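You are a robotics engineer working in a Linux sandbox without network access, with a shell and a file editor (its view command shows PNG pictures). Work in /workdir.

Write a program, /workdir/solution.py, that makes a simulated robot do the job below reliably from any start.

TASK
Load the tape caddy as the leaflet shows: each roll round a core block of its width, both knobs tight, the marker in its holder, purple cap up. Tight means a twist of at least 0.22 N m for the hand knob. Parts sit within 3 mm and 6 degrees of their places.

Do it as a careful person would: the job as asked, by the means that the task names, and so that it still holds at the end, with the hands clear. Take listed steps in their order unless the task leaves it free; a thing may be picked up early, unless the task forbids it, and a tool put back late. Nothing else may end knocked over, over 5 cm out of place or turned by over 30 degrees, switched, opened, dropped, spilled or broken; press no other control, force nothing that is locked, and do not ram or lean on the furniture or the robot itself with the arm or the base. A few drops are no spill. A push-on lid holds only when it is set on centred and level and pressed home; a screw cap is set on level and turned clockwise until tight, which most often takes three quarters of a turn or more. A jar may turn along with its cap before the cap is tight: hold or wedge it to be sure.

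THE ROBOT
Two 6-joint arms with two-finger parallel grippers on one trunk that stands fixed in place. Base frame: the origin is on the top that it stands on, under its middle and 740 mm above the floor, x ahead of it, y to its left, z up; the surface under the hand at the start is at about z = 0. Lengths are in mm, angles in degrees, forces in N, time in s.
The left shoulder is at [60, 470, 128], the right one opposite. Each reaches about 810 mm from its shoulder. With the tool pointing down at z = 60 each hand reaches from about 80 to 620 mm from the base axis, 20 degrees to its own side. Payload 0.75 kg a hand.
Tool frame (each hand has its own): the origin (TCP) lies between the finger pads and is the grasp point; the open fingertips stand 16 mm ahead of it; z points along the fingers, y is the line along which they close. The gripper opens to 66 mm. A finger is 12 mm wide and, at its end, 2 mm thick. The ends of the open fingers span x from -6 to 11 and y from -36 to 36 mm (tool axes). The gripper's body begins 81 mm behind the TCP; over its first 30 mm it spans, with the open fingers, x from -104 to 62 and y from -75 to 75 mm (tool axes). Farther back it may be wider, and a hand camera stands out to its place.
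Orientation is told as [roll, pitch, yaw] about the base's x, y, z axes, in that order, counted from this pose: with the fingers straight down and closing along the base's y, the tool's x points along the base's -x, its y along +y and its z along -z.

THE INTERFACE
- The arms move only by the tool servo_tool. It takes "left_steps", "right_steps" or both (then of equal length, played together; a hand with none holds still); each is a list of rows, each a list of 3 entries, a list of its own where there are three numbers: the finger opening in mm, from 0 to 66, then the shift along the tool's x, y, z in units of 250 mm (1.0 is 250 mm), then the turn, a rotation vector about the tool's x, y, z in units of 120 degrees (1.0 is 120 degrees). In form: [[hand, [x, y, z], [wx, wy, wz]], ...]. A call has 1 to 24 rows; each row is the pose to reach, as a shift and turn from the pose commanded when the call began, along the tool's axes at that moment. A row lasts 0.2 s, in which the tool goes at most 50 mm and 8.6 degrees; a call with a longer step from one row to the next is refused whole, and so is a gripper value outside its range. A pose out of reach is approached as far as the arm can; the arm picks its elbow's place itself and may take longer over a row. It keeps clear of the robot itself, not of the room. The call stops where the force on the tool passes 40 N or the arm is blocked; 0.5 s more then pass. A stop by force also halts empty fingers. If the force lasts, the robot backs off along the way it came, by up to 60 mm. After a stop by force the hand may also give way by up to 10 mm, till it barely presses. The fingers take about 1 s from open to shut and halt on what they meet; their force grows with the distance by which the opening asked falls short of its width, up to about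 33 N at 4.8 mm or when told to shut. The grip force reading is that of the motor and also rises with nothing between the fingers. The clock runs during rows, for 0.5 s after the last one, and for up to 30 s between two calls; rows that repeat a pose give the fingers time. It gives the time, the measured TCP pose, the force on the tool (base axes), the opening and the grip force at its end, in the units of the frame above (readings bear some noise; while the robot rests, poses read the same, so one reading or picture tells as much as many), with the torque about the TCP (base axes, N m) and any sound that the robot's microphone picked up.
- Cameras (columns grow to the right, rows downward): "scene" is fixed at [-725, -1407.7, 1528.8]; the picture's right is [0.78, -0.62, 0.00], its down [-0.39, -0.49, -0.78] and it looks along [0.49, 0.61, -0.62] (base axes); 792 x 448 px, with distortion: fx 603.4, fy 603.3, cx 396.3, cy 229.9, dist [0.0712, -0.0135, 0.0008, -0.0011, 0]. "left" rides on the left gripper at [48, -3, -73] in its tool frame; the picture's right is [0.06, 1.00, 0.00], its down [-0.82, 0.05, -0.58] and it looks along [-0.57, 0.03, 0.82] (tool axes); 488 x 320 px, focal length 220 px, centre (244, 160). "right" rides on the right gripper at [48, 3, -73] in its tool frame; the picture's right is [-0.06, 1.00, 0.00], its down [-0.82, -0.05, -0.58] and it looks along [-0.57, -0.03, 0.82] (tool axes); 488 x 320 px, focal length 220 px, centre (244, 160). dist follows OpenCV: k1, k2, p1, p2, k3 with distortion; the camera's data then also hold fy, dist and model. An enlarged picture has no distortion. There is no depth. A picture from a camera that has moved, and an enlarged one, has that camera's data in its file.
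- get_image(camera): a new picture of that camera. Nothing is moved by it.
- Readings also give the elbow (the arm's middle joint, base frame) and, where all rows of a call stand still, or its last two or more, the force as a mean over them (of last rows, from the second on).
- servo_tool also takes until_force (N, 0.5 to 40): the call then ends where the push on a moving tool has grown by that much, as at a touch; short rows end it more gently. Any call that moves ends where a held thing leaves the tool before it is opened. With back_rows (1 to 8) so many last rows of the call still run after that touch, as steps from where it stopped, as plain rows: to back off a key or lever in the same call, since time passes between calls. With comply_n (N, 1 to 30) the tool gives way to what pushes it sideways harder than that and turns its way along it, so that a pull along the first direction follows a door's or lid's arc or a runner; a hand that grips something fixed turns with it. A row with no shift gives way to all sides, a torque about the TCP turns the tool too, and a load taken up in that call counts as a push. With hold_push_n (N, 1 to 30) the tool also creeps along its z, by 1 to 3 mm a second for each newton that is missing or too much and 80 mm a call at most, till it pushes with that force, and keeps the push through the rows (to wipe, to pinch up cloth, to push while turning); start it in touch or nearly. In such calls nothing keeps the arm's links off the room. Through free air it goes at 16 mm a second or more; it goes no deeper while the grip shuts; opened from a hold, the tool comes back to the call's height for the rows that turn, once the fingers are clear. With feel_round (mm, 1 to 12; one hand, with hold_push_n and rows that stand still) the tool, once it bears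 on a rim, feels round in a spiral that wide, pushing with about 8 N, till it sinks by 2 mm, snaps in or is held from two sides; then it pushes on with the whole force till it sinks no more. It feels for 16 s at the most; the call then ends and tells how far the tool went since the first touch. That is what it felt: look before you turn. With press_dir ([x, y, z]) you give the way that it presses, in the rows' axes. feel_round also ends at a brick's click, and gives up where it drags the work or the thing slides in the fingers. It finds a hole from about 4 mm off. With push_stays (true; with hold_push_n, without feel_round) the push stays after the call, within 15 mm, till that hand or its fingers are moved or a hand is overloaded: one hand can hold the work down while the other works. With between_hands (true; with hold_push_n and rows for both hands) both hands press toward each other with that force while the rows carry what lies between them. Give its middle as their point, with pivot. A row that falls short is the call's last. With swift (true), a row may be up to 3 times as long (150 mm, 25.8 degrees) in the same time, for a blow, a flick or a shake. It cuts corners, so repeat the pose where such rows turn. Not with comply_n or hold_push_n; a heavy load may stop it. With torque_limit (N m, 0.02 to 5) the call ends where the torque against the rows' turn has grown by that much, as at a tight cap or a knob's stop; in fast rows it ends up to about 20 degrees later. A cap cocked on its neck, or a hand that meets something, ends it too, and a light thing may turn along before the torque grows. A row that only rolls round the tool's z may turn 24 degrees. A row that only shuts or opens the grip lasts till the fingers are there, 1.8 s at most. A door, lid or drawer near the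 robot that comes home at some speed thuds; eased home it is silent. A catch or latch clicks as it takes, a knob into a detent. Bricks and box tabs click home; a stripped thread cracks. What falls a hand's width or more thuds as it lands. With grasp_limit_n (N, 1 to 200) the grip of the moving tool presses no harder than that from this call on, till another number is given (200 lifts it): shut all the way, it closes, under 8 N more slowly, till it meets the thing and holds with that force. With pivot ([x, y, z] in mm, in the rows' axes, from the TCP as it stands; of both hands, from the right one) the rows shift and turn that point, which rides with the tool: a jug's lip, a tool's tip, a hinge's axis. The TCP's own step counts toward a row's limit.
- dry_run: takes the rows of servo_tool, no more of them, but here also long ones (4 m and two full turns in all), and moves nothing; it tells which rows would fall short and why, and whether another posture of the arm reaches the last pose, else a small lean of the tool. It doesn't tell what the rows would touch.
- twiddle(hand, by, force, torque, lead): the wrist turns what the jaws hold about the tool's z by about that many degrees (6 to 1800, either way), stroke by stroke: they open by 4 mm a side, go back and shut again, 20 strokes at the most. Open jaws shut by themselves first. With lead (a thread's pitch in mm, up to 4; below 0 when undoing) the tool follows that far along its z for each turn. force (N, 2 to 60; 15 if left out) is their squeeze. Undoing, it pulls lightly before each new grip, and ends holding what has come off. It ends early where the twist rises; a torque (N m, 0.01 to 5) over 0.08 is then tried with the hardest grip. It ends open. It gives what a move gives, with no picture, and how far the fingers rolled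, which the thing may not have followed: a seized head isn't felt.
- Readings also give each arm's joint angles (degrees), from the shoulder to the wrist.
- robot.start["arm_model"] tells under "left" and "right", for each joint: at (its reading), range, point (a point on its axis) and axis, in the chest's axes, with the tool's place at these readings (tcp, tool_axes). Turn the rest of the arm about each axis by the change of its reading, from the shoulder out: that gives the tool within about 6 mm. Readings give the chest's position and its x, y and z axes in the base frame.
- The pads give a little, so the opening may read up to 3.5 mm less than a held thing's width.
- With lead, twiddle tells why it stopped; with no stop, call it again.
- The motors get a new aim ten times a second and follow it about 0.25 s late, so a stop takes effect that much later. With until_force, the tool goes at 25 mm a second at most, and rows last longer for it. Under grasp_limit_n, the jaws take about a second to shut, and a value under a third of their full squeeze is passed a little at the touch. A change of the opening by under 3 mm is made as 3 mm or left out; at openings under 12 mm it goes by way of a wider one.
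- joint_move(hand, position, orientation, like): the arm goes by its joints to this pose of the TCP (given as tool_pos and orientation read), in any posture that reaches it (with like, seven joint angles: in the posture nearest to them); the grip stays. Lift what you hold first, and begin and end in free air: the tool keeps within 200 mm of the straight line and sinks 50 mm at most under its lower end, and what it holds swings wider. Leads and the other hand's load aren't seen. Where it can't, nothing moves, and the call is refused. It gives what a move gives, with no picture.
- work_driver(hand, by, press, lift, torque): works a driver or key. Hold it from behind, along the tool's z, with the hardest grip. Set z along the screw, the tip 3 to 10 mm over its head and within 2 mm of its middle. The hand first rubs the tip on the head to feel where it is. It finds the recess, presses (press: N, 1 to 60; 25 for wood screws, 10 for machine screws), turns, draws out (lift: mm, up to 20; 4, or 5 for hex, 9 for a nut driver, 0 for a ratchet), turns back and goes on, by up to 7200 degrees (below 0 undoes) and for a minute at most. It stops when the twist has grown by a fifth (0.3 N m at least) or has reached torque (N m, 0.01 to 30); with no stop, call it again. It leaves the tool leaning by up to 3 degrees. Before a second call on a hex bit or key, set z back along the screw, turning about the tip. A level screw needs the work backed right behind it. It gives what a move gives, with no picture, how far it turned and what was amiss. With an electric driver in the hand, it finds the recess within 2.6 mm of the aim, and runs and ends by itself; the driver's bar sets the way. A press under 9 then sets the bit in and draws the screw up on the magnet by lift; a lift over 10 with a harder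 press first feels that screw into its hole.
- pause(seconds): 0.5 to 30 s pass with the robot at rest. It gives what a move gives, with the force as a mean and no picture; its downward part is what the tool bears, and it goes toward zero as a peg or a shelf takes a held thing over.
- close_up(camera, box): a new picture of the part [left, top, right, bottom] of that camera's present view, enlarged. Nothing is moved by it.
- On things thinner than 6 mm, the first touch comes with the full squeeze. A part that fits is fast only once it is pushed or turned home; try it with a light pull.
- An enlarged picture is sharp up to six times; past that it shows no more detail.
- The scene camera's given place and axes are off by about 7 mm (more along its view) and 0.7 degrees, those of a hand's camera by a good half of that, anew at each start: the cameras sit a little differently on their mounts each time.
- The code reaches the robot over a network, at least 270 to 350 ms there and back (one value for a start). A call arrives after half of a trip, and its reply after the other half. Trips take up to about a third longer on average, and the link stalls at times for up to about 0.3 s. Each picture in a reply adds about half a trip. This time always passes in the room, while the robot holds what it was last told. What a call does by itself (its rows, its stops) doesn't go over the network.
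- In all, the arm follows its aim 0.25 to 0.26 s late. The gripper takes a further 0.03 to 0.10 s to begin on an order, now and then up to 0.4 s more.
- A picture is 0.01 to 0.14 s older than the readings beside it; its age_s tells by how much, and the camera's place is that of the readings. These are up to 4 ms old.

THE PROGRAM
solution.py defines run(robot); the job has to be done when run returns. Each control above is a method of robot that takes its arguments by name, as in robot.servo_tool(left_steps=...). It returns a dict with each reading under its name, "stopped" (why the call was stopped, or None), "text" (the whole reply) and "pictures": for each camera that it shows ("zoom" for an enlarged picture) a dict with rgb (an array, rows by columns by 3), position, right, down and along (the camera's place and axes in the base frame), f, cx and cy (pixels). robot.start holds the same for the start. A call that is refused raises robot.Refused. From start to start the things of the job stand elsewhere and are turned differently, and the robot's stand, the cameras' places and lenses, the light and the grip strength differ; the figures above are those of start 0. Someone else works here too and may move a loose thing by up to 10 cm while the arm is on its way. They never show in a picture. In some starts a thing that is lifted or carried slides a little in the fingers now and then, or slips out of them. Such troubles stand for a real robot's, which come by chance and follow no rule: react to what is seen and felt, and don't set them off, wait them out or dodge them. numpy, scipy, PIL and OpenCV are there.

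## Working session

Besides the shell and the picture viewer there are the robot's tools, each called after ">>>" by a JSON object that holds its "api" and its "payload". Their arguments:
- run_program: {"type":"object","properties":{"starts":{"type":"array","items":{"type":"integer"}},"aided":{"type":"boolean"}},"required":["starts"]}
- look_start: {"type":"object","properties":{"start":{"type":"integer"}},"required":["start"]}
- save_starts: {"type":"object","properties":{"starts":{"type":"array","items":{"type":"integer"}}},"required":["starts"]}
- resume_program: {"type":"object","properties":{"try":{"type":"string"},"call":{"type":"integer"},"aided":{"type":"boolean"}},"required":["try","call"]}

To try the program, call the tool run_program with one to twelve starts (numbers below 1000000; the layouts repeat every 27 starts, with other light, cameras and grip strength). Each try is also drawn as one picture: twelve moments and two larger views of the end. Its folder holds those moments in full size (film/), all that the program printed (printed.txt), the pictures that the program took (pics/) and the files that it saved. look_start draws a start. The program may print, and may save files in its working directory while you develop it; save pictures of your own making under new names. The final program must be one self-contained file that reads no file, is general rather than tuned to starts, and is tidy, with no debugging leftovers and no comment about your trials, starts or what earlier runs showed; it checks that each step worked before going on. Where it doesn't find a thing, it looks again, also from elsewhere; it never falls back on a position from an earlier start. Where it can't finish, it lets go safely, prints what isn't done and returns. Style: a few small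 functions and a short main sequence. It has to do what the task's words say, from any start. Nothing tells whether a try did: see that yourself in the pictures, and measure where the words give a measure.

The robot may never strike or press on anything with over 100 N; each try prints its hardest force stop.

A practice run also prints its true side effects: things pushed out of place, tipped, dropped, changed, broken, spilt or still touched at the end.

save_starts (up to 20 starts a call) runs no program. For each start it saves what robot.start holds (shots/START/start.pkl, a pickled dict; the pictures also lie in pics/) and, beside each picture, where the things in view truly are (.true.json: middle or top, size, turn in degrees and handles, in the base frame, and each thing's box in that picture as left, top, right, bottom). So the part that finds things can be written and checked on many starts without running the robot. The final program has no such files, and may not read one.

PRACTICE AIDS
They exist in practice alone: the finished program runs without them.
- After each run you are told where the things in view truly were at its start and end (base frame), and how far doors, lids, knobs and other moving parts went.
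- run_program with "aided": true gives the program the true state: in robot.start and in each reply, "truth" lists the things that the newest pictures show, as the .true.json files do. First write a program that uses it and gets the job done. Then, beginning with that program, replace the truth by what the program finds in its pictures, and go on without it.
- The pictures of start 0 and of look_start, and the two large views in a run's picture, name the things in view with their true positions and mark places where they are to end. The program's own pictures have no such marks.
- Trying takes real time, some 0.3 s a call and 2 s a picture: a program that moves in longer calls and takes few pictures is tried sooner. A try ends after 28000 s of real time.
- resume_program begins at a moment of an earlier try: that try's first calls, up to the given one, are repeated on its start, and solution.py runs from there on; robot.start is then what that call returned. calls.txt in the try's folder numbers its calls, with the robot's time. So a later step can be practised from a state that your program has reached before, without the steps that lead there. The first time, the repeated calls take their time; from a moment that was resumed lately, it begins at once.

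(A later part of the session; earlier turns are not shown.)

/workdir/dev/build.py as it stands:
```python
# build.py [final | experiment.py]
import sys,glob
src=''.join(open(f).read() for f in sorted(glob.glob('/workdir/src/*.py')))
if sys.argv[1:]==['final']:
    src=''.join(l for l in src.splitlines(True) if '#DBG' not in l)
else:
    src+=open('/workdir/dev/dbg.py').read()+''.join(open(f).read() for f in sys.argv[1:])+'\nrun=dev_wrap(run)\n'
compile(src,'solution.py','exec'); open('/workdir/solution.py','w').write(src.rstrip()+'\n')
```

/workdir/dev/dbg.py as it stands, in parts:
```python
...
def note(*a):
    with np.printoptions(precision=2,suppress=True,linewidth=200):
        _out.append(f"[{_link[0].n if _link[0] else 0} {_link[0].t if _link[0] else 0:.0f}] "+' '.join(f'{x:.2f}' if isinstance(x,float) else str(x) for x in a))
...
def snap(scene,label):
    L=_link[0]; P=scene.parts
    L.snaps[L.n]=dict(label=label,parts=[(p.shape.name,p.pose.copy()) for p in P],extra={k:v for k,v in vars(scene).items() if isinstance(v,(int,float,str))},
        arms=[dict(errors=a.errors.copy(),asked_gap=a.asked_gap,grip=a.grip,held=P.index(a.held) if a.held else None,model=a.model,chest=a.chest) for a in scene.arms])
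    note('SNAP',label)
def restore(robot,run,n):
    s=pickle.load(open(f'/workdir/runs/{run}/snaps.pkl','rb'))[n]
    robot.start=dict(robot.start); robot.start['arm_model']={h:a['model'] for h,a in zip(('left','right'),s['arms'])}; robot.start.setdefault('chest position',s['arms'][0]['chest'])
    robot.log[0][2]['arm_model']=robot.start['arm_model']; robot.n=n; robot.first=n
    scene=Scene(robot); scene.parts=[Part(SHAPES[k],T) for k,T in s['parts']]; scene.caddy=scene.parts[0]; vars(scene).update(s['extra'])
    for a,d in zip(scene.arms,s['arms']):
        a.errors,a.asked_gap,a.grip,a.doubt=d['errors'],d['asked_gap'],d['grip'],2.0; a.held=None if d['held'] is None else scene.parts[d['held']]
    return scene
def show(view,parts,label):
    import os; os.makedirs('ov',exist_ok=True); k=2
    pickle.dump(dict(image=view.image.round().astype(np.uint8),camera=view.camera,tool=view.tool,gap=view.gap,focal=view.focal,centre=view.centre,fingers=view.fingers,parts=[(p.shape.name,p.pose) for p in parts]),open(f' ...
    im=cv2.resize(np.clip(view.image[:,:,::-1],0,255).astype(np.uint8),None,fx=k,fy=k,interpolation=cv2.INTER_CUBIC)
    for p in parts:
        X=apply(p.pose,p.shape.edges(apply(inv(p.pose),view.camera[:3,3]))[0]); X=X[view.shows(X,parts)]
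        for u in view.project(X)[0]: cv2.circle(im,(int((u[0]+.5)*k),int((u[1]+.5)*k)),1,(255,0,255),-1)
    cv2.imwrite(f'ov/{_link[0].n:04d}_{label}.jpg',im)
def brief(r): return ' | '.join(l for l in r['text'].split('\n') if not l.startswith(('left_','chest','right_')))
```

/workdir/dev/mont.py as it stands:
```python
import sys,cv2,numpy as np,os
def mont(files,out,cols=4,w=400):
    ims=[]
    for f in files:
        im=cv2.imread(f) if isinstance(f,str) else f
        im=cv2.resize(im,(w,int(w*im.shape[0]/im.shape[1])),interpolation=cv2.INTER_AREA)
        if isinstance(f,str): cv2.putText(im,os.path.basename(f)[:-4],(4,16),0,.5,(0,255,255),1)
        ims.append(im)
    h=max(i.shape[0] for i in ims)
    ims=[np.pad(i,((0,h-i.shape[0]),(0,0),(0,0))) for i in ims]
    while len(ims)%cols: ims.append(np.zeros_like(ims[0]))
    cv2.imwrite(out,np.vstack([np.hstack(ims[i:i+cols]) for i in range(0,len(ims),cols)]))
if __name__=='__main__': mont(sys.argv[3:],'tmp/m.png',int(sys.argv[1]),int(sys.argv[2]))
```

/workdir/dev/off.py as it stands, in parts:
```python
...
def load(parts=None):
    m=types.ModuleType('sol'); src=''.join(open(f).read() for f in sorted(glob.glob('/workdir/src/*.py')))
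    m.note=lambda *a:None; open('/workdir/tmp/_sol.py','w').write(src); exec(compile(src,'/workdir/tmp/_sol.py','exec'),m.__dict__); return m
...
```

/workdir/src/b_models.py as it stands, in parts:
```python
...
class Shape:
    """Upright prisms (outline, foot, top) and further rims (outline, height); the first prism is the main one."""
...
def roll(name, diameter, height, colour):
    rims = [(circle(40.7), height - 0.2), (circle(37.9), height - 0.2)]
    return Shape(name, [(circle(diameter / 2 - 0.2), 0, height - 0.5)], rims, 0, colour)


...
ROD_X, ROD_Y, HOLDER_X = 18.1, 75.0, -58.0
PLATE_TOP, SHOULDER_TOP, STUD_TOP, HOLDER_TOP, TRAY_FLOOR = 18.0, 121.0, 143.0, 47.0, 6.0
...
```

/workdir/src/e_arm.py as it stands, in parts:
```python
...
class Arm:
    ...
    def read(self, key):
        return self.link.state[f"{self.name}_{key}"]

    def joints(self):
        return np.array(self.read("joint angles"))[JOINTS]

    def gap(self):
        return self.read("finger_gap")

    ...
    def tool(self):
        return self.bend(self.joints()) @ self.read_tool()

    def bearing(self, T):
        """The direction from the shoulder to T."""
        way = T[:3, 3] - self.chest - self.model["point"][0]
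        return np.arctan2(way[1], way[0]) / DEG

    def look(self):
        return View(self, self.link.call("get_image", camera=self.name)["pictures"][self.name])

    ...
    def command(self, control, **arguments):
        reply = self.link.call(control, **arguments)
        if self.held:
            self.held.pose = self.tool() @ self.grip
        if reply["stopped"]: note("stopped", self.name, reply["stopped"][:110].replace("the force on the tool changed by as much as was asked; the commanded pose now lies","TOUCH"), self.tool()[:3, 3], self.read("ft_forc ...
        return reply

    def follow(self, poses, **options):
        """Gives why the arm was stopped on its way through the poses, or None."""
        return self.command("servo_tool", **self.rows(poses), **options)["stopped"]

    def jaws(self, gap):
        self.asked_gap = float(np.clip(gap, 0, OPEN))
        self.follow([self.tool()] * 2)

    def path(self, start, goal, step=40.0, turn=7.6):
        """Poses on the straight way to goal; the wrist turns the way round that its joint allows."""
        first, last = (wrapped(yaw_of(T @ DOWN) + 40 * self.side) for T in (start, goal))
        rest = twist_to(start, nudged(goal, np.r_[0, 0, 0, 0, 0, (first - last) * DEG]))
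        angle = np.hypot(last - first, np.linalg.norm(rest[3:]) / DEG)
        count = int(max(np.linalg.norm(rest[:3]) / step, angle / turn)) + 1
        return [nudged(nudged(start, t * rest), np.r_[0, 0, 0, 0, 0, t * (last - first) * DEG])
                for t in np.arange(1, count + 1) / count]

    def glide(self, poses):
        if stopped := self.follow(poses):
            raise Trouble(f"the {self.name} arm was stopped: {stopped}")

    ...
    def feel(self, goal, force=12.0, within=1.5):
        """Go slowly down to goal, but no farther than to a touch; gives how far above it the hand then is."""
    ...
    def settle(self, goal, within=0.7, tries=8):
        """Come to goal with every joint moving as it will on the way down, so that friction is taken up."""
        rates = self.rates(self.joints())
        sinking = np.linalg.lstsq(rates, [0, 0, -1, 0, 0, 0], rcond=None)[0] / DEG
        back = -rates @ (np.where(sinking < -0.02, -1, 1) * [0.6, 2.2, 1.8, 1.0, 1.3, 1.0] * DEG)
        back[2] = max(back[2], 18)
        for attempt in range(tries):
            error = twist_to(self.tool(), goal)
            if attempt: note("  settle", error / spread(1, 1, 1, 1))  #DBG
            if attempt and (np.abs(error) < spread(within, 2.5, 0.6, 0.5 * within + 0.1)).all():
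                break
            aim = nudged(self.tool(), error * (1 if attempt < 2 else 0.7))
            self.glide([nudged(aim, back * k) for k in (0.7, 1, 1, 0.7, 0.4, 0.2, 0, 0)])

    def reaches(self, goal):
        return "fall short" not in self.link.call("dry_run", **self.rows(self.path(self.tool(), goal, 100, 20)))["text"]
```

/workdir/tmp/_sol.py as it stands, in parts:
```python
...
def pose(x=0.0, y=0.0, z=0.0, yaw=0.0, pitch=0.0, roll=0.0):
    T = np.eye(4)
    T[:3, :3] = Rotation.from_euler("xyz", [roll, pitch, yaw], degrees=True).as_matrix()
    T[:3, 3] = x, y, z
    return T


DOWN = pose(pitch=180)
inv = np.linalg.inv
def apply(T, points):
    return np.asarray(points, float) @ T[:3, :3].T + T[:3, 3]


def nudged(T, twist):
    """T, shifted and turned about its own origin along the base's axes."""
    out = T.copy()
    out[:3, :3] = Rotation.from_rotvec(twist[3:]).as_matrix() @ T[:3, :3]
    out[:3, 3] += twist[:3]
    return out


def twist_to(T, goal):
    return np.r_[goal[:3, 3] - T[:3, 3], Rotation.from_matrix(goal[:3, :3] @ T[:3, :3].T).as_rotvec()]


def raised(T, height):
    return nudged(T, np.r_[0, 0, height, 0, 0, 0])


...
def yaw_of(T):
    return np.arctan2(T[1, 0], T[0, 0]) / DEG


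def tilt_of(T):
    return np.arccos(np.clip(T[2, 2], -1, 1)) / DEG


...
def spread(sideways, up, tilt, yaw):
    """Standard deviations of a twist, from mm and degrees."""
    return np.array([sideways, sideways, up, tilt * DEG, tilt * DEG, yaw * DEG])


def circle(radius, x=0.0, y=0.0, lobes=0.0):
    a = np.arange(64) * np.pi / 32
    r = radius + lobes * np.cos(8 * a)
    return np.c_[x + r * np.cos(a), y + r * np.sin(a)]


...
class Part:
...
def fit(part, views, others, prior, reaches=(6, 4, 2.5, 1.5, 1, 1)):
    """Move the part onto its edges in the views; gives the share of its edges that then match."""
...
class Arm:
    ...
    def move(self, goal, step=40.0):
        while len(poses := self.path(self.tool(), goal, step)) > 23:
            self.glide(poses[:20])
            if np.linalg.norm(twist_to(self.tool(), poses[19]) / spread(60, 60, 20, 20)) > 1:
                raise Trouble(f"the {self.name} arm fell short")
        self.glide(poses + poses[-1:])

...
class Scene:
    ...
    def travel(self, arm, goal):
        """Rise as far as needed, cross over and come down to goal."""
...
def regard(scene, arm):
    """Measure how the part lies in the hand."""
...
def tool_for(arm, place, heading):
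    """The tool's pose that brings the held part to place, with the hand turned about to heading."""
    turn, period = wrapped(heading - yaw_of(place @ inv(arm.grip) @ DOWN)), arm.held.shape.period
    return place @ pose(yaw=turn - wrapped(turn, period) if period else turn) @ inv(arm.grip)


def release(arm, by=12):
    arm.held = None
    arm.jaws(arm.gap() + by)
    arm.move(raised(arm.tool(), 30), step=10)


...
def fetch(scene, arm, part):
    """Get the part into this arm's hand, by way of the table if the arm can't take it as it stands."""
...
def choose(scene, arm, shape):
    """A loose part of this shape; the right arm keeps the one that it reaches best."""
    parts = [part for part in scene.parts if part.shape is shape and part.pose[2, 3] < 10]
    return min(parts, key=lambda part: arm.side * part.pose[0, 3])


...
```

View /workdir/tmp/m.png

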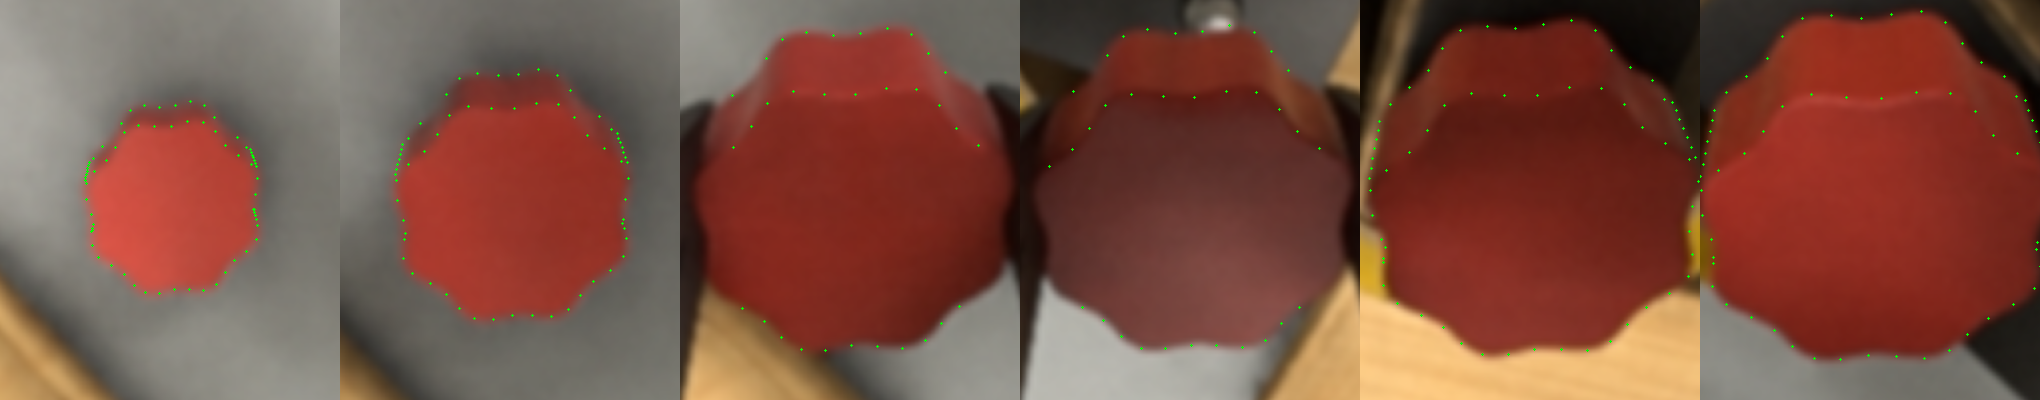

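```bash
cd /workdir && nproc && free -g | head -2 && python3 - <<'E'
p='src/b_models.py'; s=open(p).read()
old=s[s.index('KNOB = '):s.index('ROLLS = ')]
new='''STAR = circle(16.1, lobes=1.05)
KNOB = Shape("hand knob", [(STAR, 4.8, 21)], [(STAR, 4.8)], 45, (205, 85, 77))
MARKER = Shape("marker", [(circle(7.8), 114.5, 118), (circle(9.75), 80, 114.5), (circle(9.1), 0, 82)],
               [(circle(9.75), 80), (circle(9.1), 0)], 0, (120, 74, 156))
'''
open(p,'w').write(s.replace(old,new))
p='src/e_arm.py'; s=open(p).read()
s=s.replace('''    def path(self''','''    def roll(self, angle, rows, **options):
        """Turn the hand about its own axis, clockwise as it looks; gives why it was stopped, or None."""
        steps = [[self.asked_gap, [0, 0, 0], [0, 0, angle * (k + 1) / rows / 120]] for k in range(rows)]
        return self.command("servo_tool", **{f"{self.name}_steps": steps}, **options)["stopped"]

    def path(self''')
open(p,'w').write(s)
E
cat > dev/e8.py <<'E'
def tr(arm,w): return [t['centre']+[t['yaw']] for t in arm.link.robot.log[-1][2].get('truth',[]) if w in t['name']]
def screw(scene,arm,knob):
    x,y=apply(scene.caddy.pose,[ROD_X,arm.side*ROD_Y,0])[:2]; heading=arm.bearing(pose(x,y))+140
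    place=pose(x,y,STUD_TOP,heading+22.5)
    scene.travel(arm,raised(tool_for(arm,place,heading),20)); regard(scene,arm); note('grip',arm.grip[:3,3],tilt_of(DOWN@arm.grip))
    goal=tool_for(arm,place,heading); arm.settle(raised(goal,5)); snap(scene,'knob settled')
    arm.feel(raised(goal,-10),8,7); note('knob',arm.held.pose[:3,3]-place[:3,3],arm.joints()); snap(scene,'knob down')
    start=yaw_of(arm.tool()@DOWN); height=8
    for k in range(20):
        stroke=270 if height>2 else 90
        stopped=arm.roll(stroke,24,torque_limit=0.3); note('rolled',arm.tool()[:3,3]-place[:3,3],arm.joints(),arm.gap(),arm.read('ft_torque'),arm.read('ft_force'))
        if stopped: snap(scene,'tight'); note(brief(arm.link.state))
        arm.held=None; arm.jaws(46); turned=(start-yaw_of(arm.tool()@DOWN)+20)%360-20
        knob.pose=pose(x,y,knob.pose[2,3],yaw_of(arm.tool()@DOWN)+22.5)
        arm.roll(-turned,int(turned/22)+1)
        v=arm.look(); q=fit(knob,[v],[],spread(0.7,3,.1,8)); show(v,[knob],'tw'); height=knob.pose[2,3]-135
        note('knob',q,knob.pose[:3,3]-place[:3,3],(inv(v.tool)@knob.pose)[:3,3],turned,tr(arm,'knob'),tr(arm,'caddy base'))
        if stopped: break
        hold=tool_for(arm,knob.pose,heading); start=yaw_of(hold@DOWN)
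        t=twist_to(arm.tool(),pose(x,y,max(knob.pose[2,3],135)+22,start)@DOWN); note('  corr',t/spread(1,1,1,1))
        arm.follow([nudged(arm.tool(),t*[.5,.5,.5,.5,.5,1]*f) for f in(.4,.7,1)])
        arm.jaws(0); start=yaw_of(arm.tool()@DOWN); snap(scene,'regripped')
    release(arm,16)
def run(robot):
    scene=restore(robot,'011_start0',464); arm=scene.right
    knob=choose(scene,arm,KNOB); fetch(scene,arm,knob); screw(scene,arm,knob); snap(scene,'one knob')
E
python3 dev/build.py dev/e8.py
```

```text
2
               total        used        free      shared  buff/cache   available
Mem:               3           0           3           0           0           3
```

>>> {"api": "resume_program", "payload": {"try": "011_start0", "call": 464, "aided": true}}

```text
start 0: the program ran to its end; ended at 815 s after 24 calls; force stops 0; side effects: caddy knob is still touched; picture: runs/014_start0/film.png
truly, at the start (base frame, mm): caddy base middle [378.0, 0.0, 72.0], turned -90.0 degrees; thick core block middle [382.0, -480.0, 25.0], turned 97.0 degrees; blue court tape middle [263.0, 240.0, 31.0], turned -90.0 degrees; thin core block middle [446.0, -235.0, 19.0], turned -90.0 degrees; green court tape middle [320.0, 360.0, 19.0], turned -90.0 degrees; thick core block middle [310.0, -235.0, 31.0], turned -90.0 degrees; red court tape middle [453.0, 360.0, 31.0], turned -90.0 degrees; thick core block middle [514.0, -235.0, 31.0], turned -90.0 degrees; orange court tape middle [493.0, 240.0, 31.0], turned -90.0 degrees; thin core block middle [378.0, -235.0, 19.0], turned -90.0 degrees; yellow court tape middle [378.0, 240.0, 19.0], turned -90.0 degrees; carrying yoke middle [366.0, -318.0, 13.0], turned -4.0 degrees; chalk marker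 middle [508.0, -380.0, 65.0], turned -90.0 degrees; hand knob middle [155.0, -257.0, 11.0], turned 79.0 degrees; parts tray middle [378.0, -300.0, 13.0], turned -90.0 degrees; parts tray middle [378.0, 300.0, 8.0], turned -90.0 degrees
truly, at the end (base frame, mm): caddy base middle [378.0, 0.0, 72.0], turned -90.0 degrees; thick core block middle [396.0, 75.0, 93.0], turned -91.0 degrees; blue court tape middle [397.0, 75.0, 43.0], turned -124.0 degrees; thin core block middle [396.0, -74.0, 31.0], turned -89.0 degrees; green court tape middle [396.0, -75.0, 31.0], turned -139.0 degrees; red court tape middle [395.0, 74.0, 93.0], turned -149.0 degrees; thick core block middle [396.0, -74.0, 68.0], turned -90.0 degrees; orange court tape middle [396.0, -74.0, 68.0], turned -135.0 degrees; thin core block middle [396.0, -74.0, 106.0], turned -89.0 degrees; yellow court tape middle [396.0, -74.0, 106.0], turned -92.0 degrees; carrying yoke middle [395.0, 1.0, 128.0], turned 90.0 degrees; chalk marker middle [508.0, -380.0, 65.0], turned -90.0 degrees; hand knob middle [391.0, -64.0, 151.0], turned 170.0 degrees; parts tray middle [378.0, 300.0, 8.0], turned -90.0 degrees; parts tray middle [378.0, -300.0, 13.0], turned -90.0 degrees; caddy leaflet middle [681.0, 8.0, 133.0], turned -91.0 degrees
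, line 1020, in run
    knob=choose(scene,arm,KNOB); fetch(scene,arm,knob); screw(scene,arm,knob); snap(scene,'one knob')
                                                        ~~~~~^^^^^^^^^^^^^^^^
  File "solution.py", line 1013, in screw
    hold=tool_for(arm,knob.pose,heading); start=yaw_of(hold@DOWN)
  File "solution.py", line 853, in tool_for
    turn, period = wrapped(heading - yaw_of(place @ inv(arm.grip) @ DOWN)), arm.held.shape.period
                                                                            ^^^^^^^^^^^^^^
AttributeError: 'NoneType' object has no attribute 'shape'
```

```bash
cd /workdir && cat runs/014_start0/out.txt | cut -c1-220 | head -40;  R=runs/014_start0/ov; python3 dev/mont.py 3 650 $R/*regard.jpg $R/*tw.jpg
```

```text
[466 771] pick right hand knob [ 150.61 -257.95   22.75] 55.21
[469 776] confirm hand knob 0.85 [-0.71  1.23 -0.02  0.   -0.    0.5 ]
[471 778] confirm hand knob 0.87 [-0.24 -0.1   0.13  0.01 -0.    0.08]
[472 781] feel [ 0.08  0.38 -1.44 -0.11 -0.23 -0.49] [0.7, 0.6, 3.1]
[473 782] feel [-0.09  0.01  0.13  0.06 -0.36 -0.29] [-0.3, 1.5, 3.8]
[474 784] gap 30.60 33.30
[476 786] regard hand knob 0.88 [-0.59  0.24  0.02 -0.64  0.54  0.13] 30.60
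[479 793] regard hand knob 0.90 [ 0.42 -0.41 -0.06  1.32  0.79  0.88] 30.60
[479 793] grip [ 0.32  0.25 21.81] 1.43
[480 796]   settle [-4.67  1.45  6.15  0.61 -0.39 -0.  ]
[481 798]   settle [ 0.67 -0.54  5.1   0.84 -0.54 -0.31]
[482 801]   settle [ 0.58 -0.54  2.37  0.09 -0.25 -0.2 ]
[482 801] SNAP knob settled
[483 802] feel [ 0.51  0.29 -8.01 -0.87  0.72 -0.12] [6.9, 8.8, 7.3]
[484 804] stopped right stopped in row 3 (right hand): the force on the tool changed by as much as was asked; the commanded pose now l [391.56 -76.5  162.83] [-0.6, -2.5, -1.3]
[484 804] feel [ 0.8   0.58 -8.03 -0.84  0.63  0.18] [-0.6, -2.5, -1.3]
[484 804] knob [-0.56 -0.26 -1.98] [  50.    33.5   52.7    0.2   92.1 -138.6]
[484 804] SNAP knob down
[485 810] rolled [-2.95  1.56 20.56] [ 50.2  33.7  52.1   0.4  92.7 131.3] 30.60 [-0.06, -0.06, 0.0] [1.4, 2.9, 3.2]
[488 815] knob 0.13 [1.14 1.36 1.39] [ 2.77 -0.71 19.93] 269.92 [[391.0, -64.0, 151.0, 170.0]] [[378.0, 0.0, 72.0, -90.0]]
[488 815] Traceback (most recent call last):
  File "solution.py", line 967, in run
    try: fn(rb)
         ~~^^^^
  File "solution.py", line 1020, in run
    knob=choose(scene,arm,KNOB); fetch(scene,arm,knob); screw(scene,arm,knob); snap(scene,'one knob')
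                                                        ~~~~~^^^^^^^^^^^^^^^^
  File "solution.py", line 1013, in screw
    hold=tool_for(arm,knob.pose,heading); start=yaw_of(hold@DOWN)
  File "solution.py", line 853, in tool_for
    turn, period = wrapped(heading - yaw_of(place @ inv(arm.grip) @ DOWN)), arm.held.shape.period
                                                                            ^^^^^^^^^^^^^^
AttributeError: 'NoneType' object has no attribute 'shape'
```

View /workdir/tmp/m.png

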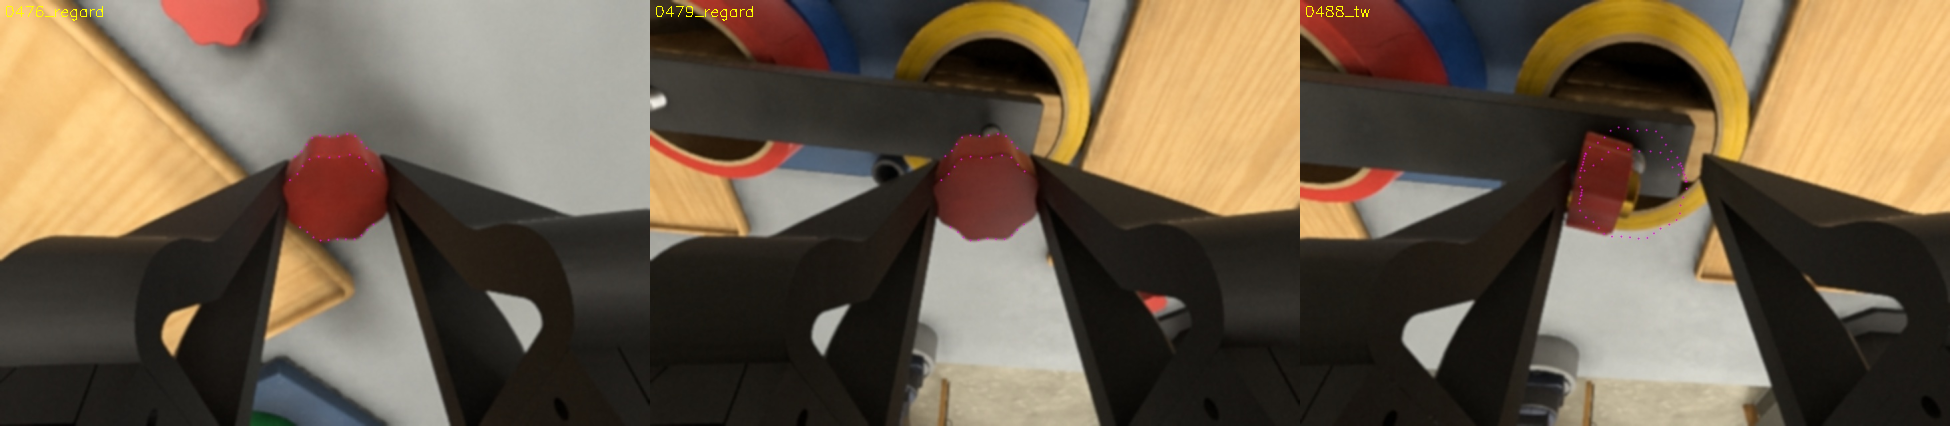

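```bash
cd /workdir && cat > dev/e9.py <<'E'
def tr(arm,w): return [t['centre']+[t['yaw'],t['tilt']] for t in arm.link.robot.log[-1][2].get('truth',[]) if w in t['name'] and t['centre'][2]>50]
def run(robot):
    scene=restore(robot,'014_start0',482); arm=scene.right; knob=arm.held
    x,y=apply(scene.caddy.pose,[ROD_X,arm.side*ROD_Y,0])[:2]; heading=arm.bearing(pose(x,y))+140
    def st(l): note(l,knob.pose[:3,3]-[x,y,STUD_TOP],tilt_of(knob.pose),arm.joints()[5],arm.read('ft_force'),arm.read('ft_torque'))
    for dx,dy in((0,0),(1.5,0),(0,-2.5),(-3.5,0)):
        place=pose(x+dx,y+dy,STUD_TOP,heading+22.5); goal=tool_for(arm,place,heading)
        arm.move(raised(goal,20)); arm.settle(raised(goal,5),0.5); st(f'above {dx} {dy}')
        arm.move(raised(goal,-9),step=3); st('pressed'); arm.look(); note(tr(arm,'knob'),tr(arm,'caddy base'))
        for k in range(3): s=arm.roll(90,8,torque_limit=0.3); st('  rolled')
        v=arm.look(); note(tr(arm,'knob'),tr(arm,'caddy base'))
        p=Part(KNOB,knob.pose); q=fit(p,[v],[],spread(2,2,2,4)); note('slip',q,twist_to(knob.pose,p.pose)/spread(1,1,1,1))
        for k in range(3): s=arm.roll(-97,8,torque_limit=0.3); st('  back')
        arm.follow(arm.path(arm.tool(),raised(arm.tool(),35),4),until_force=22); st('lifted'); regard(scene,arm); note(tr(arm,'knob'),tr(arm,'caddy base'))
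E
python3 dev/build.py dev/e9.py
```

```text
(no output)
```

>>> {"api": "resume_program", "payload": {"try": "014_start0", "call": 482, "aided": true}}

```text
start 0: the program ran to its end; ended at 930 s after 65 calls; force stops 0; side effects: caddy knob is still touched; picture: runs/015_start0/film.png
truly, at the start (base frame, mm): caddy base middle [378.0, 0.0, 72.0], turned -90.0 degrees; thick core block middle [382.0, -480.0, 25.0], turned 97.0 degrees; blue court tape middle [263.0, 240.0, 31.0], turned -90.0 degrees; thin core block middle [446.0, -235.0, 19.0], turned -90.0 degrees; green court tape middle [320.0, 360.0, 19.0], turned -90.0 degrees; thick core block middle [310.0, -235.0, 31.0], turned -90.0 degrees; red court tape middle [453.0, 360.0, 31.0], turned -90.0 degrees; thick core block middle [514.0, -235.0, 31.0], turned -90.0 degrees; orange court tape middle [493.0, 240.0, 31.0], turned -90.0 degrees; thin core block middle [378.0, -235.0, 19.0], turned -90.0 degrees; yellow court tape middle [378.0, 240.0, 19.0], turned -90.0 degrees; carrying yoke middle [366.0, -318.0, 13.0], turned -4.0 degrees; chalk marker middle [508.0, -380.0, 65.0], turned -90.0 degrees; hand knob middle [155.0, -257.0, 11.0], turned 79.0 degrees; parts tray middle [378.0, -300.0, 13.0], turned -90.0 degrees; parts tray middle [378.0, 300.0, 8.0], turned -90.0 degrees
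truly, at the end (base frame, mm): caddy base middle [376.0, -1.0, 72.0], turned -91.0 degrees; thick core block middle [395.0, 73.0, 93.0], turned -92.0 degrees; blue court tape middle [397.0, 73.0, 43.0], turned -125.0 degrees; thin core block middle [393.0, -76.0, 31.0], turned -91.0 degrees; green court tape middle [393.0, -76.0, 31.0], turned -140.0 degrees; red court tape middle [395.0, 73.0, 93.0], turned -151.0 degrees; thick core block middle [393.0, -76.0, 68.0], turned -92.0 degrees; orange court tape middle [392.0, -77.0, 68.0], turned -136.0 degrees; thin core block middle [393.0, -77.0, 106.0], turned -90.0 degrees; yellow court tape middle [393.0, -77.0, 106.0], turned -93.0 degrees; carrying yoke middle [394.0, -1.0, 128.0], turned 90.0 degrees; chalk marker middle [508.0, -380.0, 65.0], turned -90.0 degrees; hand knob middle [391.0, -75.0, 194.0], turned -126.0 degrees; hand knob middle [152.0, -330.0, 11.0], turned 163.0 degrees; parts tray middle [378.0, 300.0, 8.0], turned -90.0 degrees; parts tray middle [378.0, -300.0, 13.0], turned -90.0 degrees
```

```bash
cd /workdir && cat runs/015_start0/out.txt | cut -c1-200 | grep -v settle
```

```text
[486 809] above 0 0 [-0.49 -0.    4.82] 0.08 -138.80 [9.1, 10.2, 2.8] [-0.16, 0.06, -0.01]
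[487 811] pressed [-0.62 -0.26 -1.94] 0.77 -138.80 [5.8, 6.4, 6.6] [-0.49, 0.2, -0.01]
[488 811] [[396.0, -75.0, 153.0, -147.0, 0]] [[378.0, 0.0, 72.0, -90.0, 0]]
[489 814]   rolled [-0.77  0.2  -2.29] 1.26 -49.10 [6.4, 6.7, 7.0] [-0.08, 0.27, 0.04]
[490 816]   rolled [-0.52  0.51 -2.2 ] 1.56 40.80 [1.4, 1.9, -3.2] [0.14, 0.01, 0.07]
[491 819]   rolled [-0.3   0.13 -2.58] 1.65 130.90 [3.5, 2.8, 3.1] [0.33, -0.22, 0.03]
[492 819] [[396.0, -75.0, 152.0, -57.0, 0]] [[378.0, 0.0, 72.0, -90.0, 0]]
[492 819] slip 0.88 [ 0.26  0.31 -0.15 -0.26 -0.87  0.11]
[493 822]   back [-0.6   0.45 -2.31] 1.52 35.00 [3.6, 6.3, 4.3] [-0.26, 0.06, -0.05]
[494 824]   back [-0.7   0.16 -2.12] 1.28 -62.20 [1.9, 3.6, -5.6] [0.12, -0.13, -0.04]
[495 827]   back [-0.24 -0.25 -1.79] 1.35 -159.00 [0.0, -0.1, 1.0] [0.09, 0.0, -0.05]
[496 829] lifted [-1.11 -0.87 37.58] 1.72 -159.40 [-6.8, -7.8, -4.5] [0.14, -0.09, 0.0]
[497 829] regard hand knob 0.87 [-0.5  -0.32  0.45 -0.12 -2.02 -0.24] 30.60
[497 829] [[395.0, -76.0, 192.0, -127.0, 0]] [[378.0, 0.0, 72.0, -90.0, 0]]
[503 844] above 1.5 0 [ 1.66 -0.09  5.12] 0.07 -138.40 [7.5, 9.9, 2.0] [-0.16, 0.09, -0.02]
[504 846] pressed [ 1.87 -0.08 -0.55] 0.78 -138.30 [5.9, 7.0, 7.3] [-0.2, 0.13, 0.04]
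[505 846] [[398.0, -75.0, 154.0, -146.0, 3]] [[375.0, -1.0, 72.0, -91.0, 0]]
[506 848]   rolled [ 2.76 -1.67 -0.95] 2.48 -48.50 [4.8, 4.9, 6.5] [-0.05, 0.08, 0.01]
[507 851]   rolled [ 0.15 -0.02 -0.54] 2.42 41.40 [-2.1, -1.4, -1.8] [0.12, -0.15, 0.02]
[508 853]   rolled [ 0.13 -0.18 -0.75] 1.15 131.70 [-0.4, -1.4, -1.3] [0.07, 0.02, 0.0]
[509 853] [[396.0, -75.0, 154.0, -56.0, 1]] [[375.0, -1.0, 72.0, -91.0, 0]]
[509 853] slip 0.87 [ 0.43  0.3  -0.39  2.24 -0.78  1.59]
[510 856]   back [-0.71  0.42 -1.13] 2.29 35.30 [2.1, 0.7, 1.1] [-0.11, 0.16, 0.0]
[511 858]   back [-1.78  1.34 -0.25] 2.13 -62.00 [-5.0, -6.4, -4.5] [0.19, -0.03, 0.06]
[512 861]   back [-0.85  0.9  -0.87] 0.73 -158.80 [4.8, 6.1, 6.3] [-0.19, 0.2, -0.02]
[513 864] lifted [-1.73 -0.53 37.71] 1.14 -159.00 [-7.1, -8.1, -4.9] [0.11, -0.15, 0.0]
[514 864] regard hand knob 0.89 [-0.67  0.43  0.26  0.79  0.62 -0.88] 30.80
[514 864] [[394.0, -76.0, 193.0, -126.0, 3]] [[375.0, -1.0, 72.0, -91.0, 0]]
[519 875] above 0 -2.5 [-0.45 -2.11  4.29] 0.11 -137.60 [9.9, 10.6, 2.6] [-0.15, 0.05, 0.0]
[520 877] pressed [-0.85 -2.5  -1.39] 0.68 -137.60 [6.0, 7.9, 6.6] [-0.17, 0.06, 0.02]
[521 877] [[396.0, -77.0, 154.0, -147.0, 2]] [[375.0, -1.0, 72.0, -91.0, 0]]
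[522 880]   rolled [-0.57 -1.78 -1.03] 2.41 -47.30 [-1.1, -2.9, -1.8] [0.06, -0.07, -0.02]
[523 883]   rolled [ 0.18 -1.17  0.59] 2.37 42.40 [0.1, 0.7, 0.0] [0.04, -0.02, 0.03]
[524 885]   rolled [ 1.18 -4.   -0.2 ] 1.11 132.10 [-1.1, -2.3, 4.0] [0.08, 0.0, 0.05]
[525 885] [[397.0, -78.0, 154.0, -58.0, 2]] [[375.0, -1.0, 72.0, -91.0, 0]]
[525 885] slip 0.87 [-0.15  1.12 -1.2   3.68 -1.55 -0.19]
[526 888]   back [ 0.5  -0.74 -0.53] 2.35 35.80 [1.0, 1.5, -0.3] [0.04, -0.11, 0.02]
[527 890]   back [-3.27  2.12 -0.27] 2.38 -60.80 [3.4, 5.9, 5.0] [-0.09, 0.18, 0.0]
[528 893]   back [-8.09  3.81 -0.25] 1.21 -157.80 [-3.1, 0.5, 3.0] [0.13, -0.04, 0.0]
[529 895] lifted [-3.4  -1.94 37.75] 1.11 -158.10 [-6.4, -8.2, -3.7] [0.16, -0.07, 0.0]
[530 895] regard hand knob 0.84 [ 0.74 -0.26  1.42  0.45  2.1   1.27] 30.60
[530 895] [[393.0, -76.0, 192.0, -127.0, 4]] [[375.0, -1.0, 72.0, -91.0, 0]]
[536 910] above -3.5 0 [-3.17  0.15  5.03] 0.12 -138.60 [9.1, 10.9, 2.1] [-0.18, 0.04, -0.04]
[537 912] pressed [-4.08  1.37 -1.56] 0.91 -138.60 [6.6, 7.9, 6.6] [-0.19, 0.09, -0.04]
[538 912] [[393.0, -73.0, 154.0, -146.0, 2]] [[375.0, -1.0, 72.0, -91.0, 0]]
[539 914]   rolled [-3.54 -1.15 -2.82] 3.15 -48.80 [6.7, 6.5, 6.4] [-0.22, 0.33, 0.08]
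[540 917]   rolled [-3.08 -1.21 -3.45] 4.54 41.20 [5.7, 5.1, 6.2] [0.29, 0.39, 0.07]
[541 919]   rolled [-3.28 -1.85 -3.63] 3.54 131.50 [6.5, 5.8, 5.9] [-0.09, 0.47, 0.06]
[542 919] [[393.0, -76.0, 152.0, -57.0, 0]] [[376.0, -1.0, 72.0, -91.0, 0]]
[542 919] slip 0.87 [ 0.45  1.19  1.06  0.5  -3.38  0.56]
[543 922]   back [-3.09 -1.3  -3.35] 4.44 35.70 [-4.8, -6.2, -9.9] [-0.04, -0.33, -0.06]
[544 924]   back [-3.61 -0.83 -3.05] 2.79 -61.80 [4.0, 4.2, 4.6] [-0.04, -0.37, -0.06]
[545 927]   back [-3.69 -1.62 -1.54] 1.37 -158.90 [-2.9, -5.4, -3.8] [0.13, -0.07, 0.02]
[546 930] lifted [-5.5  -0.39 37.71] 1.69 -158.90 [-6.9, -9.3, -4.4] [0.1, -0.15, -0.02]
[547 930] regard hand knob 0.88 [-0.03 -0.27 -1.19  0.   -3.64 -0.82] 30.80
[547 930] [[391.0, -75.0, 194.0, -126.0, 2]] [[376.0, -1.0, 72.0, -91.0, 0]]
```

```bash
cd /workdir && sed -n '/^\[497/,/^\[505/p' runs/015_start0/out.txt | cut -c1-150; cat > dev/d6.py <<'E'
from off import *
log=pickle.load(open('/workdir/runs/'+sys.argv[1]+'/log.pkl','rb')); n0,a,b=map(int,sys.argv[2:5]); h=sys.argv[5] if len(sys.argv)>5 else 'right'
for i,(n,k,r) in enumerate(log):
    if a<=i+n0<=b and h+'_tool_pos' in r:
        rows=k.get(h+'_steps'); last=np.array(rows[-1][1])*250 if rows else None
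        print(i+n0,len(rows or []),last,{q:v for q,v in k.items() if 'steps' not in q},np.array(r[h+'_tool_pos']),np.array(r[h+'_joint angles'])[[0,1,3,4,5,6]],r[h+'_ft_force'],' | '.join(l for l in r['text'].split('\n') if not l.startswith(('left_','chest','right_','t:')) and 'joints allow' not in l)[:150])
E
cd dev; python3 d6.py 015_start0 482 483 504
```

```text
[497 829] regard hand knob 0.87 [-0.5  -0.32  0.45 -0.12 -2.02 -0.24] 30.60
[497 829] [[395.0, -76.0, 192.0, -127.0, 0]] [[378.0, 0.0, 72.0, -90.0, 0]]
[499 834]   settle [-4.5   1.31  6.75  0.88 -0.04  0.3 ]
[500 836]   settle [ 1.36 -0.41  6.88  0.61 -0.99 -0.21]
[501 839]   settle [ 2.15 -1.6   2.17  0.1  -0.25 -0.03]
[502 841]   settle [ 0.74 -0.43  0.99 -0.03 -0.07 -0.13]
[503 844]   settle [-0.15  0.07 -0.12  0.05  0.04 -0.03]
[503 844] above 1.5 0 [ 1.66 -0.09  5.12] 0.07 -138.40 [7.5, 9.9, 2.0] [-0.16, 0.09, -0.02]
[504 846] pressed [ 1.87 -0.08 -0.55] 0.78 -138.30 [5.9, 7.0, 7.3] [-0.2, 0.13, 0.04]
[505 846] [[398.0, -75.0, 154.0, -146.0, 3]] [[375.0, -1.0, 72.0, -91.0, 0]]
483 2 [  0.44   0.63 -17.5 ] {} [393.6 -70.4 184.4] [  50.    35.    46.4    0.3   97.7 -138.4] [1.0, 0.2, -3.0] 
484 8 [ 1.21  0.18 11.91] {} [395.8 -70.4 175.8] [  49.9   35.2   47.7    0.1   96.2 -139.1] [9.2, 10.6, 2.3] 
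485 8 [-0.92 -0.29  3.31] {} [395.  -69.4 174. ] [  50.1   35.6   47.5    0.1   96.5 -138.8] [6.0, 8.4, 1.6] 
486 8 [-0.2   0.58  1.05] {} [394.4 -70.2 172.3] [  50.    35.    48.7    0.2   95.6 -138.8] [9.1, 10.2, 2.8] 
487 6 [ 0.45  0.17 13.81] {} [394.1 -70.7 165.6] [  50.    33.9   52.     0.2   92.7 -138.8] [5.8, 6.4, 6.6] 
489 8 [0 0 0] {'torque_limit': 0.3} [394.4 -70.2 165.3] [ 50.   33.6  52.5   0.3  92.1 -49.1] [6.4, 6.7, 7.0] 
490 8 [0 0 0] {'torque_limit': 0.3} [394.8 -70.5 165.4] [49.9 33.5 52.8  0.3 91.8 40.8] [1.4, 1.9, -3.2] 
491 8 [0 0 0] {'torque_limit': 0.3} [394.5 -71.  165. ] [ 49.9  33.5  52.9   0.3  91.8 130.9] [3.5, 2.8, 3.1] 
493 8 [0 0 0] {'torque_limit': 0.3} [394.7 -70.5 165.3] [50.  33.4 52.9  0.2 91.7 35. ] [3.6, 6.3, 4.3] 
494 8 [0 0 0] {'torque_limit': 0.3} [394.3 -70.3 165.5] [ 50.   33.2  53.2   0.2  91.5 -62.2] [1.9, 3.6, -5.6] 
495 8 [0 0 0] {'torque_limit': 0.3} [394.3 -71.  165.8] [  50.    33.3   53.1    0.2   91.7 -159. ] [0.0, -0.1, 1.0] 
496 9 [  0.86  -0.48 -34.99] {'until_force': 22} [393.2 -71.9 205.2] [  50.    34.    44.3    0.2   99.4 -159.4] [-6.8, -7.8, -4.5] 
498 4 [ 2.48  0.69 17.2 ] {} [396.3 -70.1 190.1] [  50.3   34.1   47.    -0.9   96.5 -138.9] [-3.3, -3.0, -1.1] 
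499 8 [-0.95  0.78 16.97] {} [400.7 -71.9 166.3] [  50.    34.6   50.6   -1.5   93.1 -138.4] [8.3, 8.1, 6.4] 
500 8 [-4.05 -1.92 -6.95] {} [394.8 -70.2 166.1] [  50.3   34.3   51.3   -0.7   93.2 -138.6] [10.2, 10.9, 2.2] 
501 8 [ 0.99  0.42 -4.87] {} [394.  -69.  170.9] [  50.5   33.6   51.5   -0.9   92.8 -138.2] [9.8, 10.1, 2.5] 
502 8 [ 1.39  1.33 -1.5 ] {} [395.4 -70.2 172.1] [  50.4   33.4   51.7   -1.    92.6 -138.4] [9.1, 10.4, 2.0] 
503 8 [ 0.49  0.37 -0.68] {} [396.3 -70.7 173.2] [  50.3   33.6   51.1   -1.1   93.1 -138.4] [7.5, 9.9, 2.0] 
504 6 [-0.67  0.02 14.11] {} [396.3 -70.9 167.6] [  50.3   32.6   54.    -1.1   90.3 -138.3] [5.9, 7.0, 7.3] 
```

```bash
cd /workdir && python3 - <<'E'
p='src/e_arm.py'; s=open(p).read()
old=s[s.index('        for attempt in range(tries):'):s.index('    def reaches')]
new='''        for attempt in range(tries):
            error = twist_to(self.tool(), goal if attempt else raised(goal, 14))
            if attempt > 1: note("  settle", error / spread(1, 1, 1, 1))  #DBG
            if attempt > 1 and (np.abs(error) < spread(within, 2.5, 0.6, 0.5 * within + 0.1)).all():
                break
            aim = nudged(self.tool(), error * (1 if attempt < 3 else 0.7))
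            self.glide([nudged(aim, back * k) for k in (0.7, 1, 1, 0.7, 0.4, 0.2, 0, 0)])

'''
open(p,'w').write(s.replace(old,new))
E
cat > dev/e8.py <<'E'
def tr(arm,w): return [t['centre']+[t['yaw'],t['tilt']] for t in arm.link.robot.log[-1][2].get('truth',[]) if w in t['name'] and t['centre'][2]>50]
def screw(scene,arm,knob):
    x,y=apply(scene.caddy.pose,[ROD_X,arm.side*ROD_Y,0])[:2]; heading=arm.bearing(pose(x,y))+155
    def st(l): note(l,knob.pose[:3,3]-[x,y,STUD_TOP],arm.tool()[:3,3]-[x,y,STUD_TOP],arm.joints()[5],arm.gap(),arm.read('ft_force'),arm.read('ft_torque'))
    place=pose(x,y,STUD_TOP,heading+22.5)
    scene.travel(arm,raised(tool_for(arm,place,heading),30)); regard(scene,arm); note('grip',arm.grip[:3,3],tilt_of(DOWN@arm.grip))
    goal=tool_for(arm,place,heading); arm.settle(raised(goal,6),0.5); snap(scene,'knob settled'); st('above')
    arm.move(raised(goal,-8),step=3); st('pressed')
    for k in range(3): arm.roll(105,10,torque_limit=0.3); st(' rolled')
    stroke=270
    for k in range(20):
        arm.held=None; arm.jaws(58); arm.roll(-stroke,int(stroke/22)+1); st('open')
        knob.pose=pose(*knob.pose[:3,3],yaw_of(arm.tool()@DOWN)+22.5)
        v=arm.look(); q=fit(knob,[v],[],spread(1,3,.1,8)); show(v,[knob],'tw'); height=knob.pose[2,3]-135
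        note('knob',q,knob.pose[:3,3]-place[:3,3],(inv(v.tool)@knob.pose)[:3,3],tr(arm,'knob'),tr(arm,'caddy base'))
        hold=pose(*knob.pose[:2,3],160,yaw_of(arm.tool()@DOWN))@DOWN
        if (np.abs(twist_to(arm.tool(),hold))>spread(1.5,3.5,2,9)).any(): arm.settle(hold)
        arm.jaws(0); snap(scene,'regripped'); st('shut')
        stroke=270 if height>1.5 else 90
        stopped=arm.roll(stroke,24,torque_limit=0.3); st('turned')
        if stopped: break
    note(brief(arm.link.state)); snap(scene,'tight')
    arm.look(); note(tr(arm,'knob'),tr(arm,'caddy base'))
    release(arm,20); v=arm.look(); q=fit(knob,[v],[],spread(1,3,.1,20)); note(q,knob.pose[:3,3]-place[:3,3],tr(arm,'knob'),tr(arm,'caddy base'))
def run(robot):
    scene=restore(robot,'014_start0',482); arm=scene.right
    screw(scene,arm,arm.held); snap(scene,'one knob')
E
python3 dev/build.py dev/e8.py
```

```text
(no output)
```

>>> {"api": "resume_program", "payload": {"try": "014_start0", "call": 482, "aided": true}}

```text
start 0: the program ran to its end; ended at 1001 s after 88 calls; force stops 0; side effects: none; picture: runs/016_start0/film.png
truly, at the start (base frame, mm): caddy base middle [378.0, 0.0, 72.0], turned -90.0 degrees; thick core block middle [382.0, -480.0, 25.0], turned 97.0 degrees; blue court tape middle [263.0, 240.0, 31.0], turned -90.0 degrees; thin core block middle [446.0, -235.0, 19.0], turned -90.0 degrees; green court tape middle [320.0, 360.0, 19.0], turned -90.0 degrees; thick core block middle [310.0, -235.0, 31.0], turned -90.0 degrees; red court tape middle [453.0, 360.0, 31.0], turned -90.0 degrees; thick core block middle [514.0, -235.0, 31.0], turned -90.0 degrees; orange court tape middle [493.0, 240.0, 31.0], turned -90.0 degrees; thin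 core block middle [378.0, -235.0, 19.0], turned -90.0 degrees; yellow court tape middle [378.0, 240.0, 19.0], turned -90.0 degrees; carrying yoke middle [366.0, -318.0, 13.0], turned -4.0 degrees; chalk marker middle [508.0, -380.0, 65.0], turned -90.0 degrees; hand knob middle [155.0, -257.0, 11.0], turned 79.0 degrees; parts tray middle [378.0, -300.0, 13.0], turned -90.0 degrees; parts tray middle [378.0, 300.0, 8.0], turned -90.0 degrees
truly, at the end (base frame, mm): caddy base middle [378.0, 0.0, 72.0], turned -90.0 degrees; thick core block middle [396.0, 75.0, 93.0], turned -91.0 degrees; blue court tape middle [397.0, 75.0, 43.0], turned -124.0 degrees; thin core block middle [396.0, -74.0, 31.0], turned -89.0 degrees; green court tape middle [396.0, -75.0, 31.0], turned -139.0 degrees; red court tape middle [395.0, 74.0, 93.0], turned -149.0 degrees; thick core block middle [396.0, -74.0, 68.0], turned -90.0 degrees; orange court tape middle [396.0, -74.0, 68.0], turned -135.0 degrees; thin core block middle [396.0, -74.0, 106.0], turned -89.0 degrees; yellow court tape middle [396.0, -74.0, 106.0], turned -92.0 degrees; carrying yoke middle [395.0, 1.0, 128.0], turned 90.0 degrees; chalk marker middle [508.0, -380.0, 65.0], turned -90.0 degrees; hand knob middle [396.0, -75.0, 145.0], turned -112.0 degrees; parts tray middle [378.0, 300.0, 8.0], turned -90.0 degrees; parts tray middle [378.0, -300.0, 13.0], turned -90.0 degrees; caddy leaflet middle [681.0, 8.0, 133.0], turned -91.0 degrees
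```

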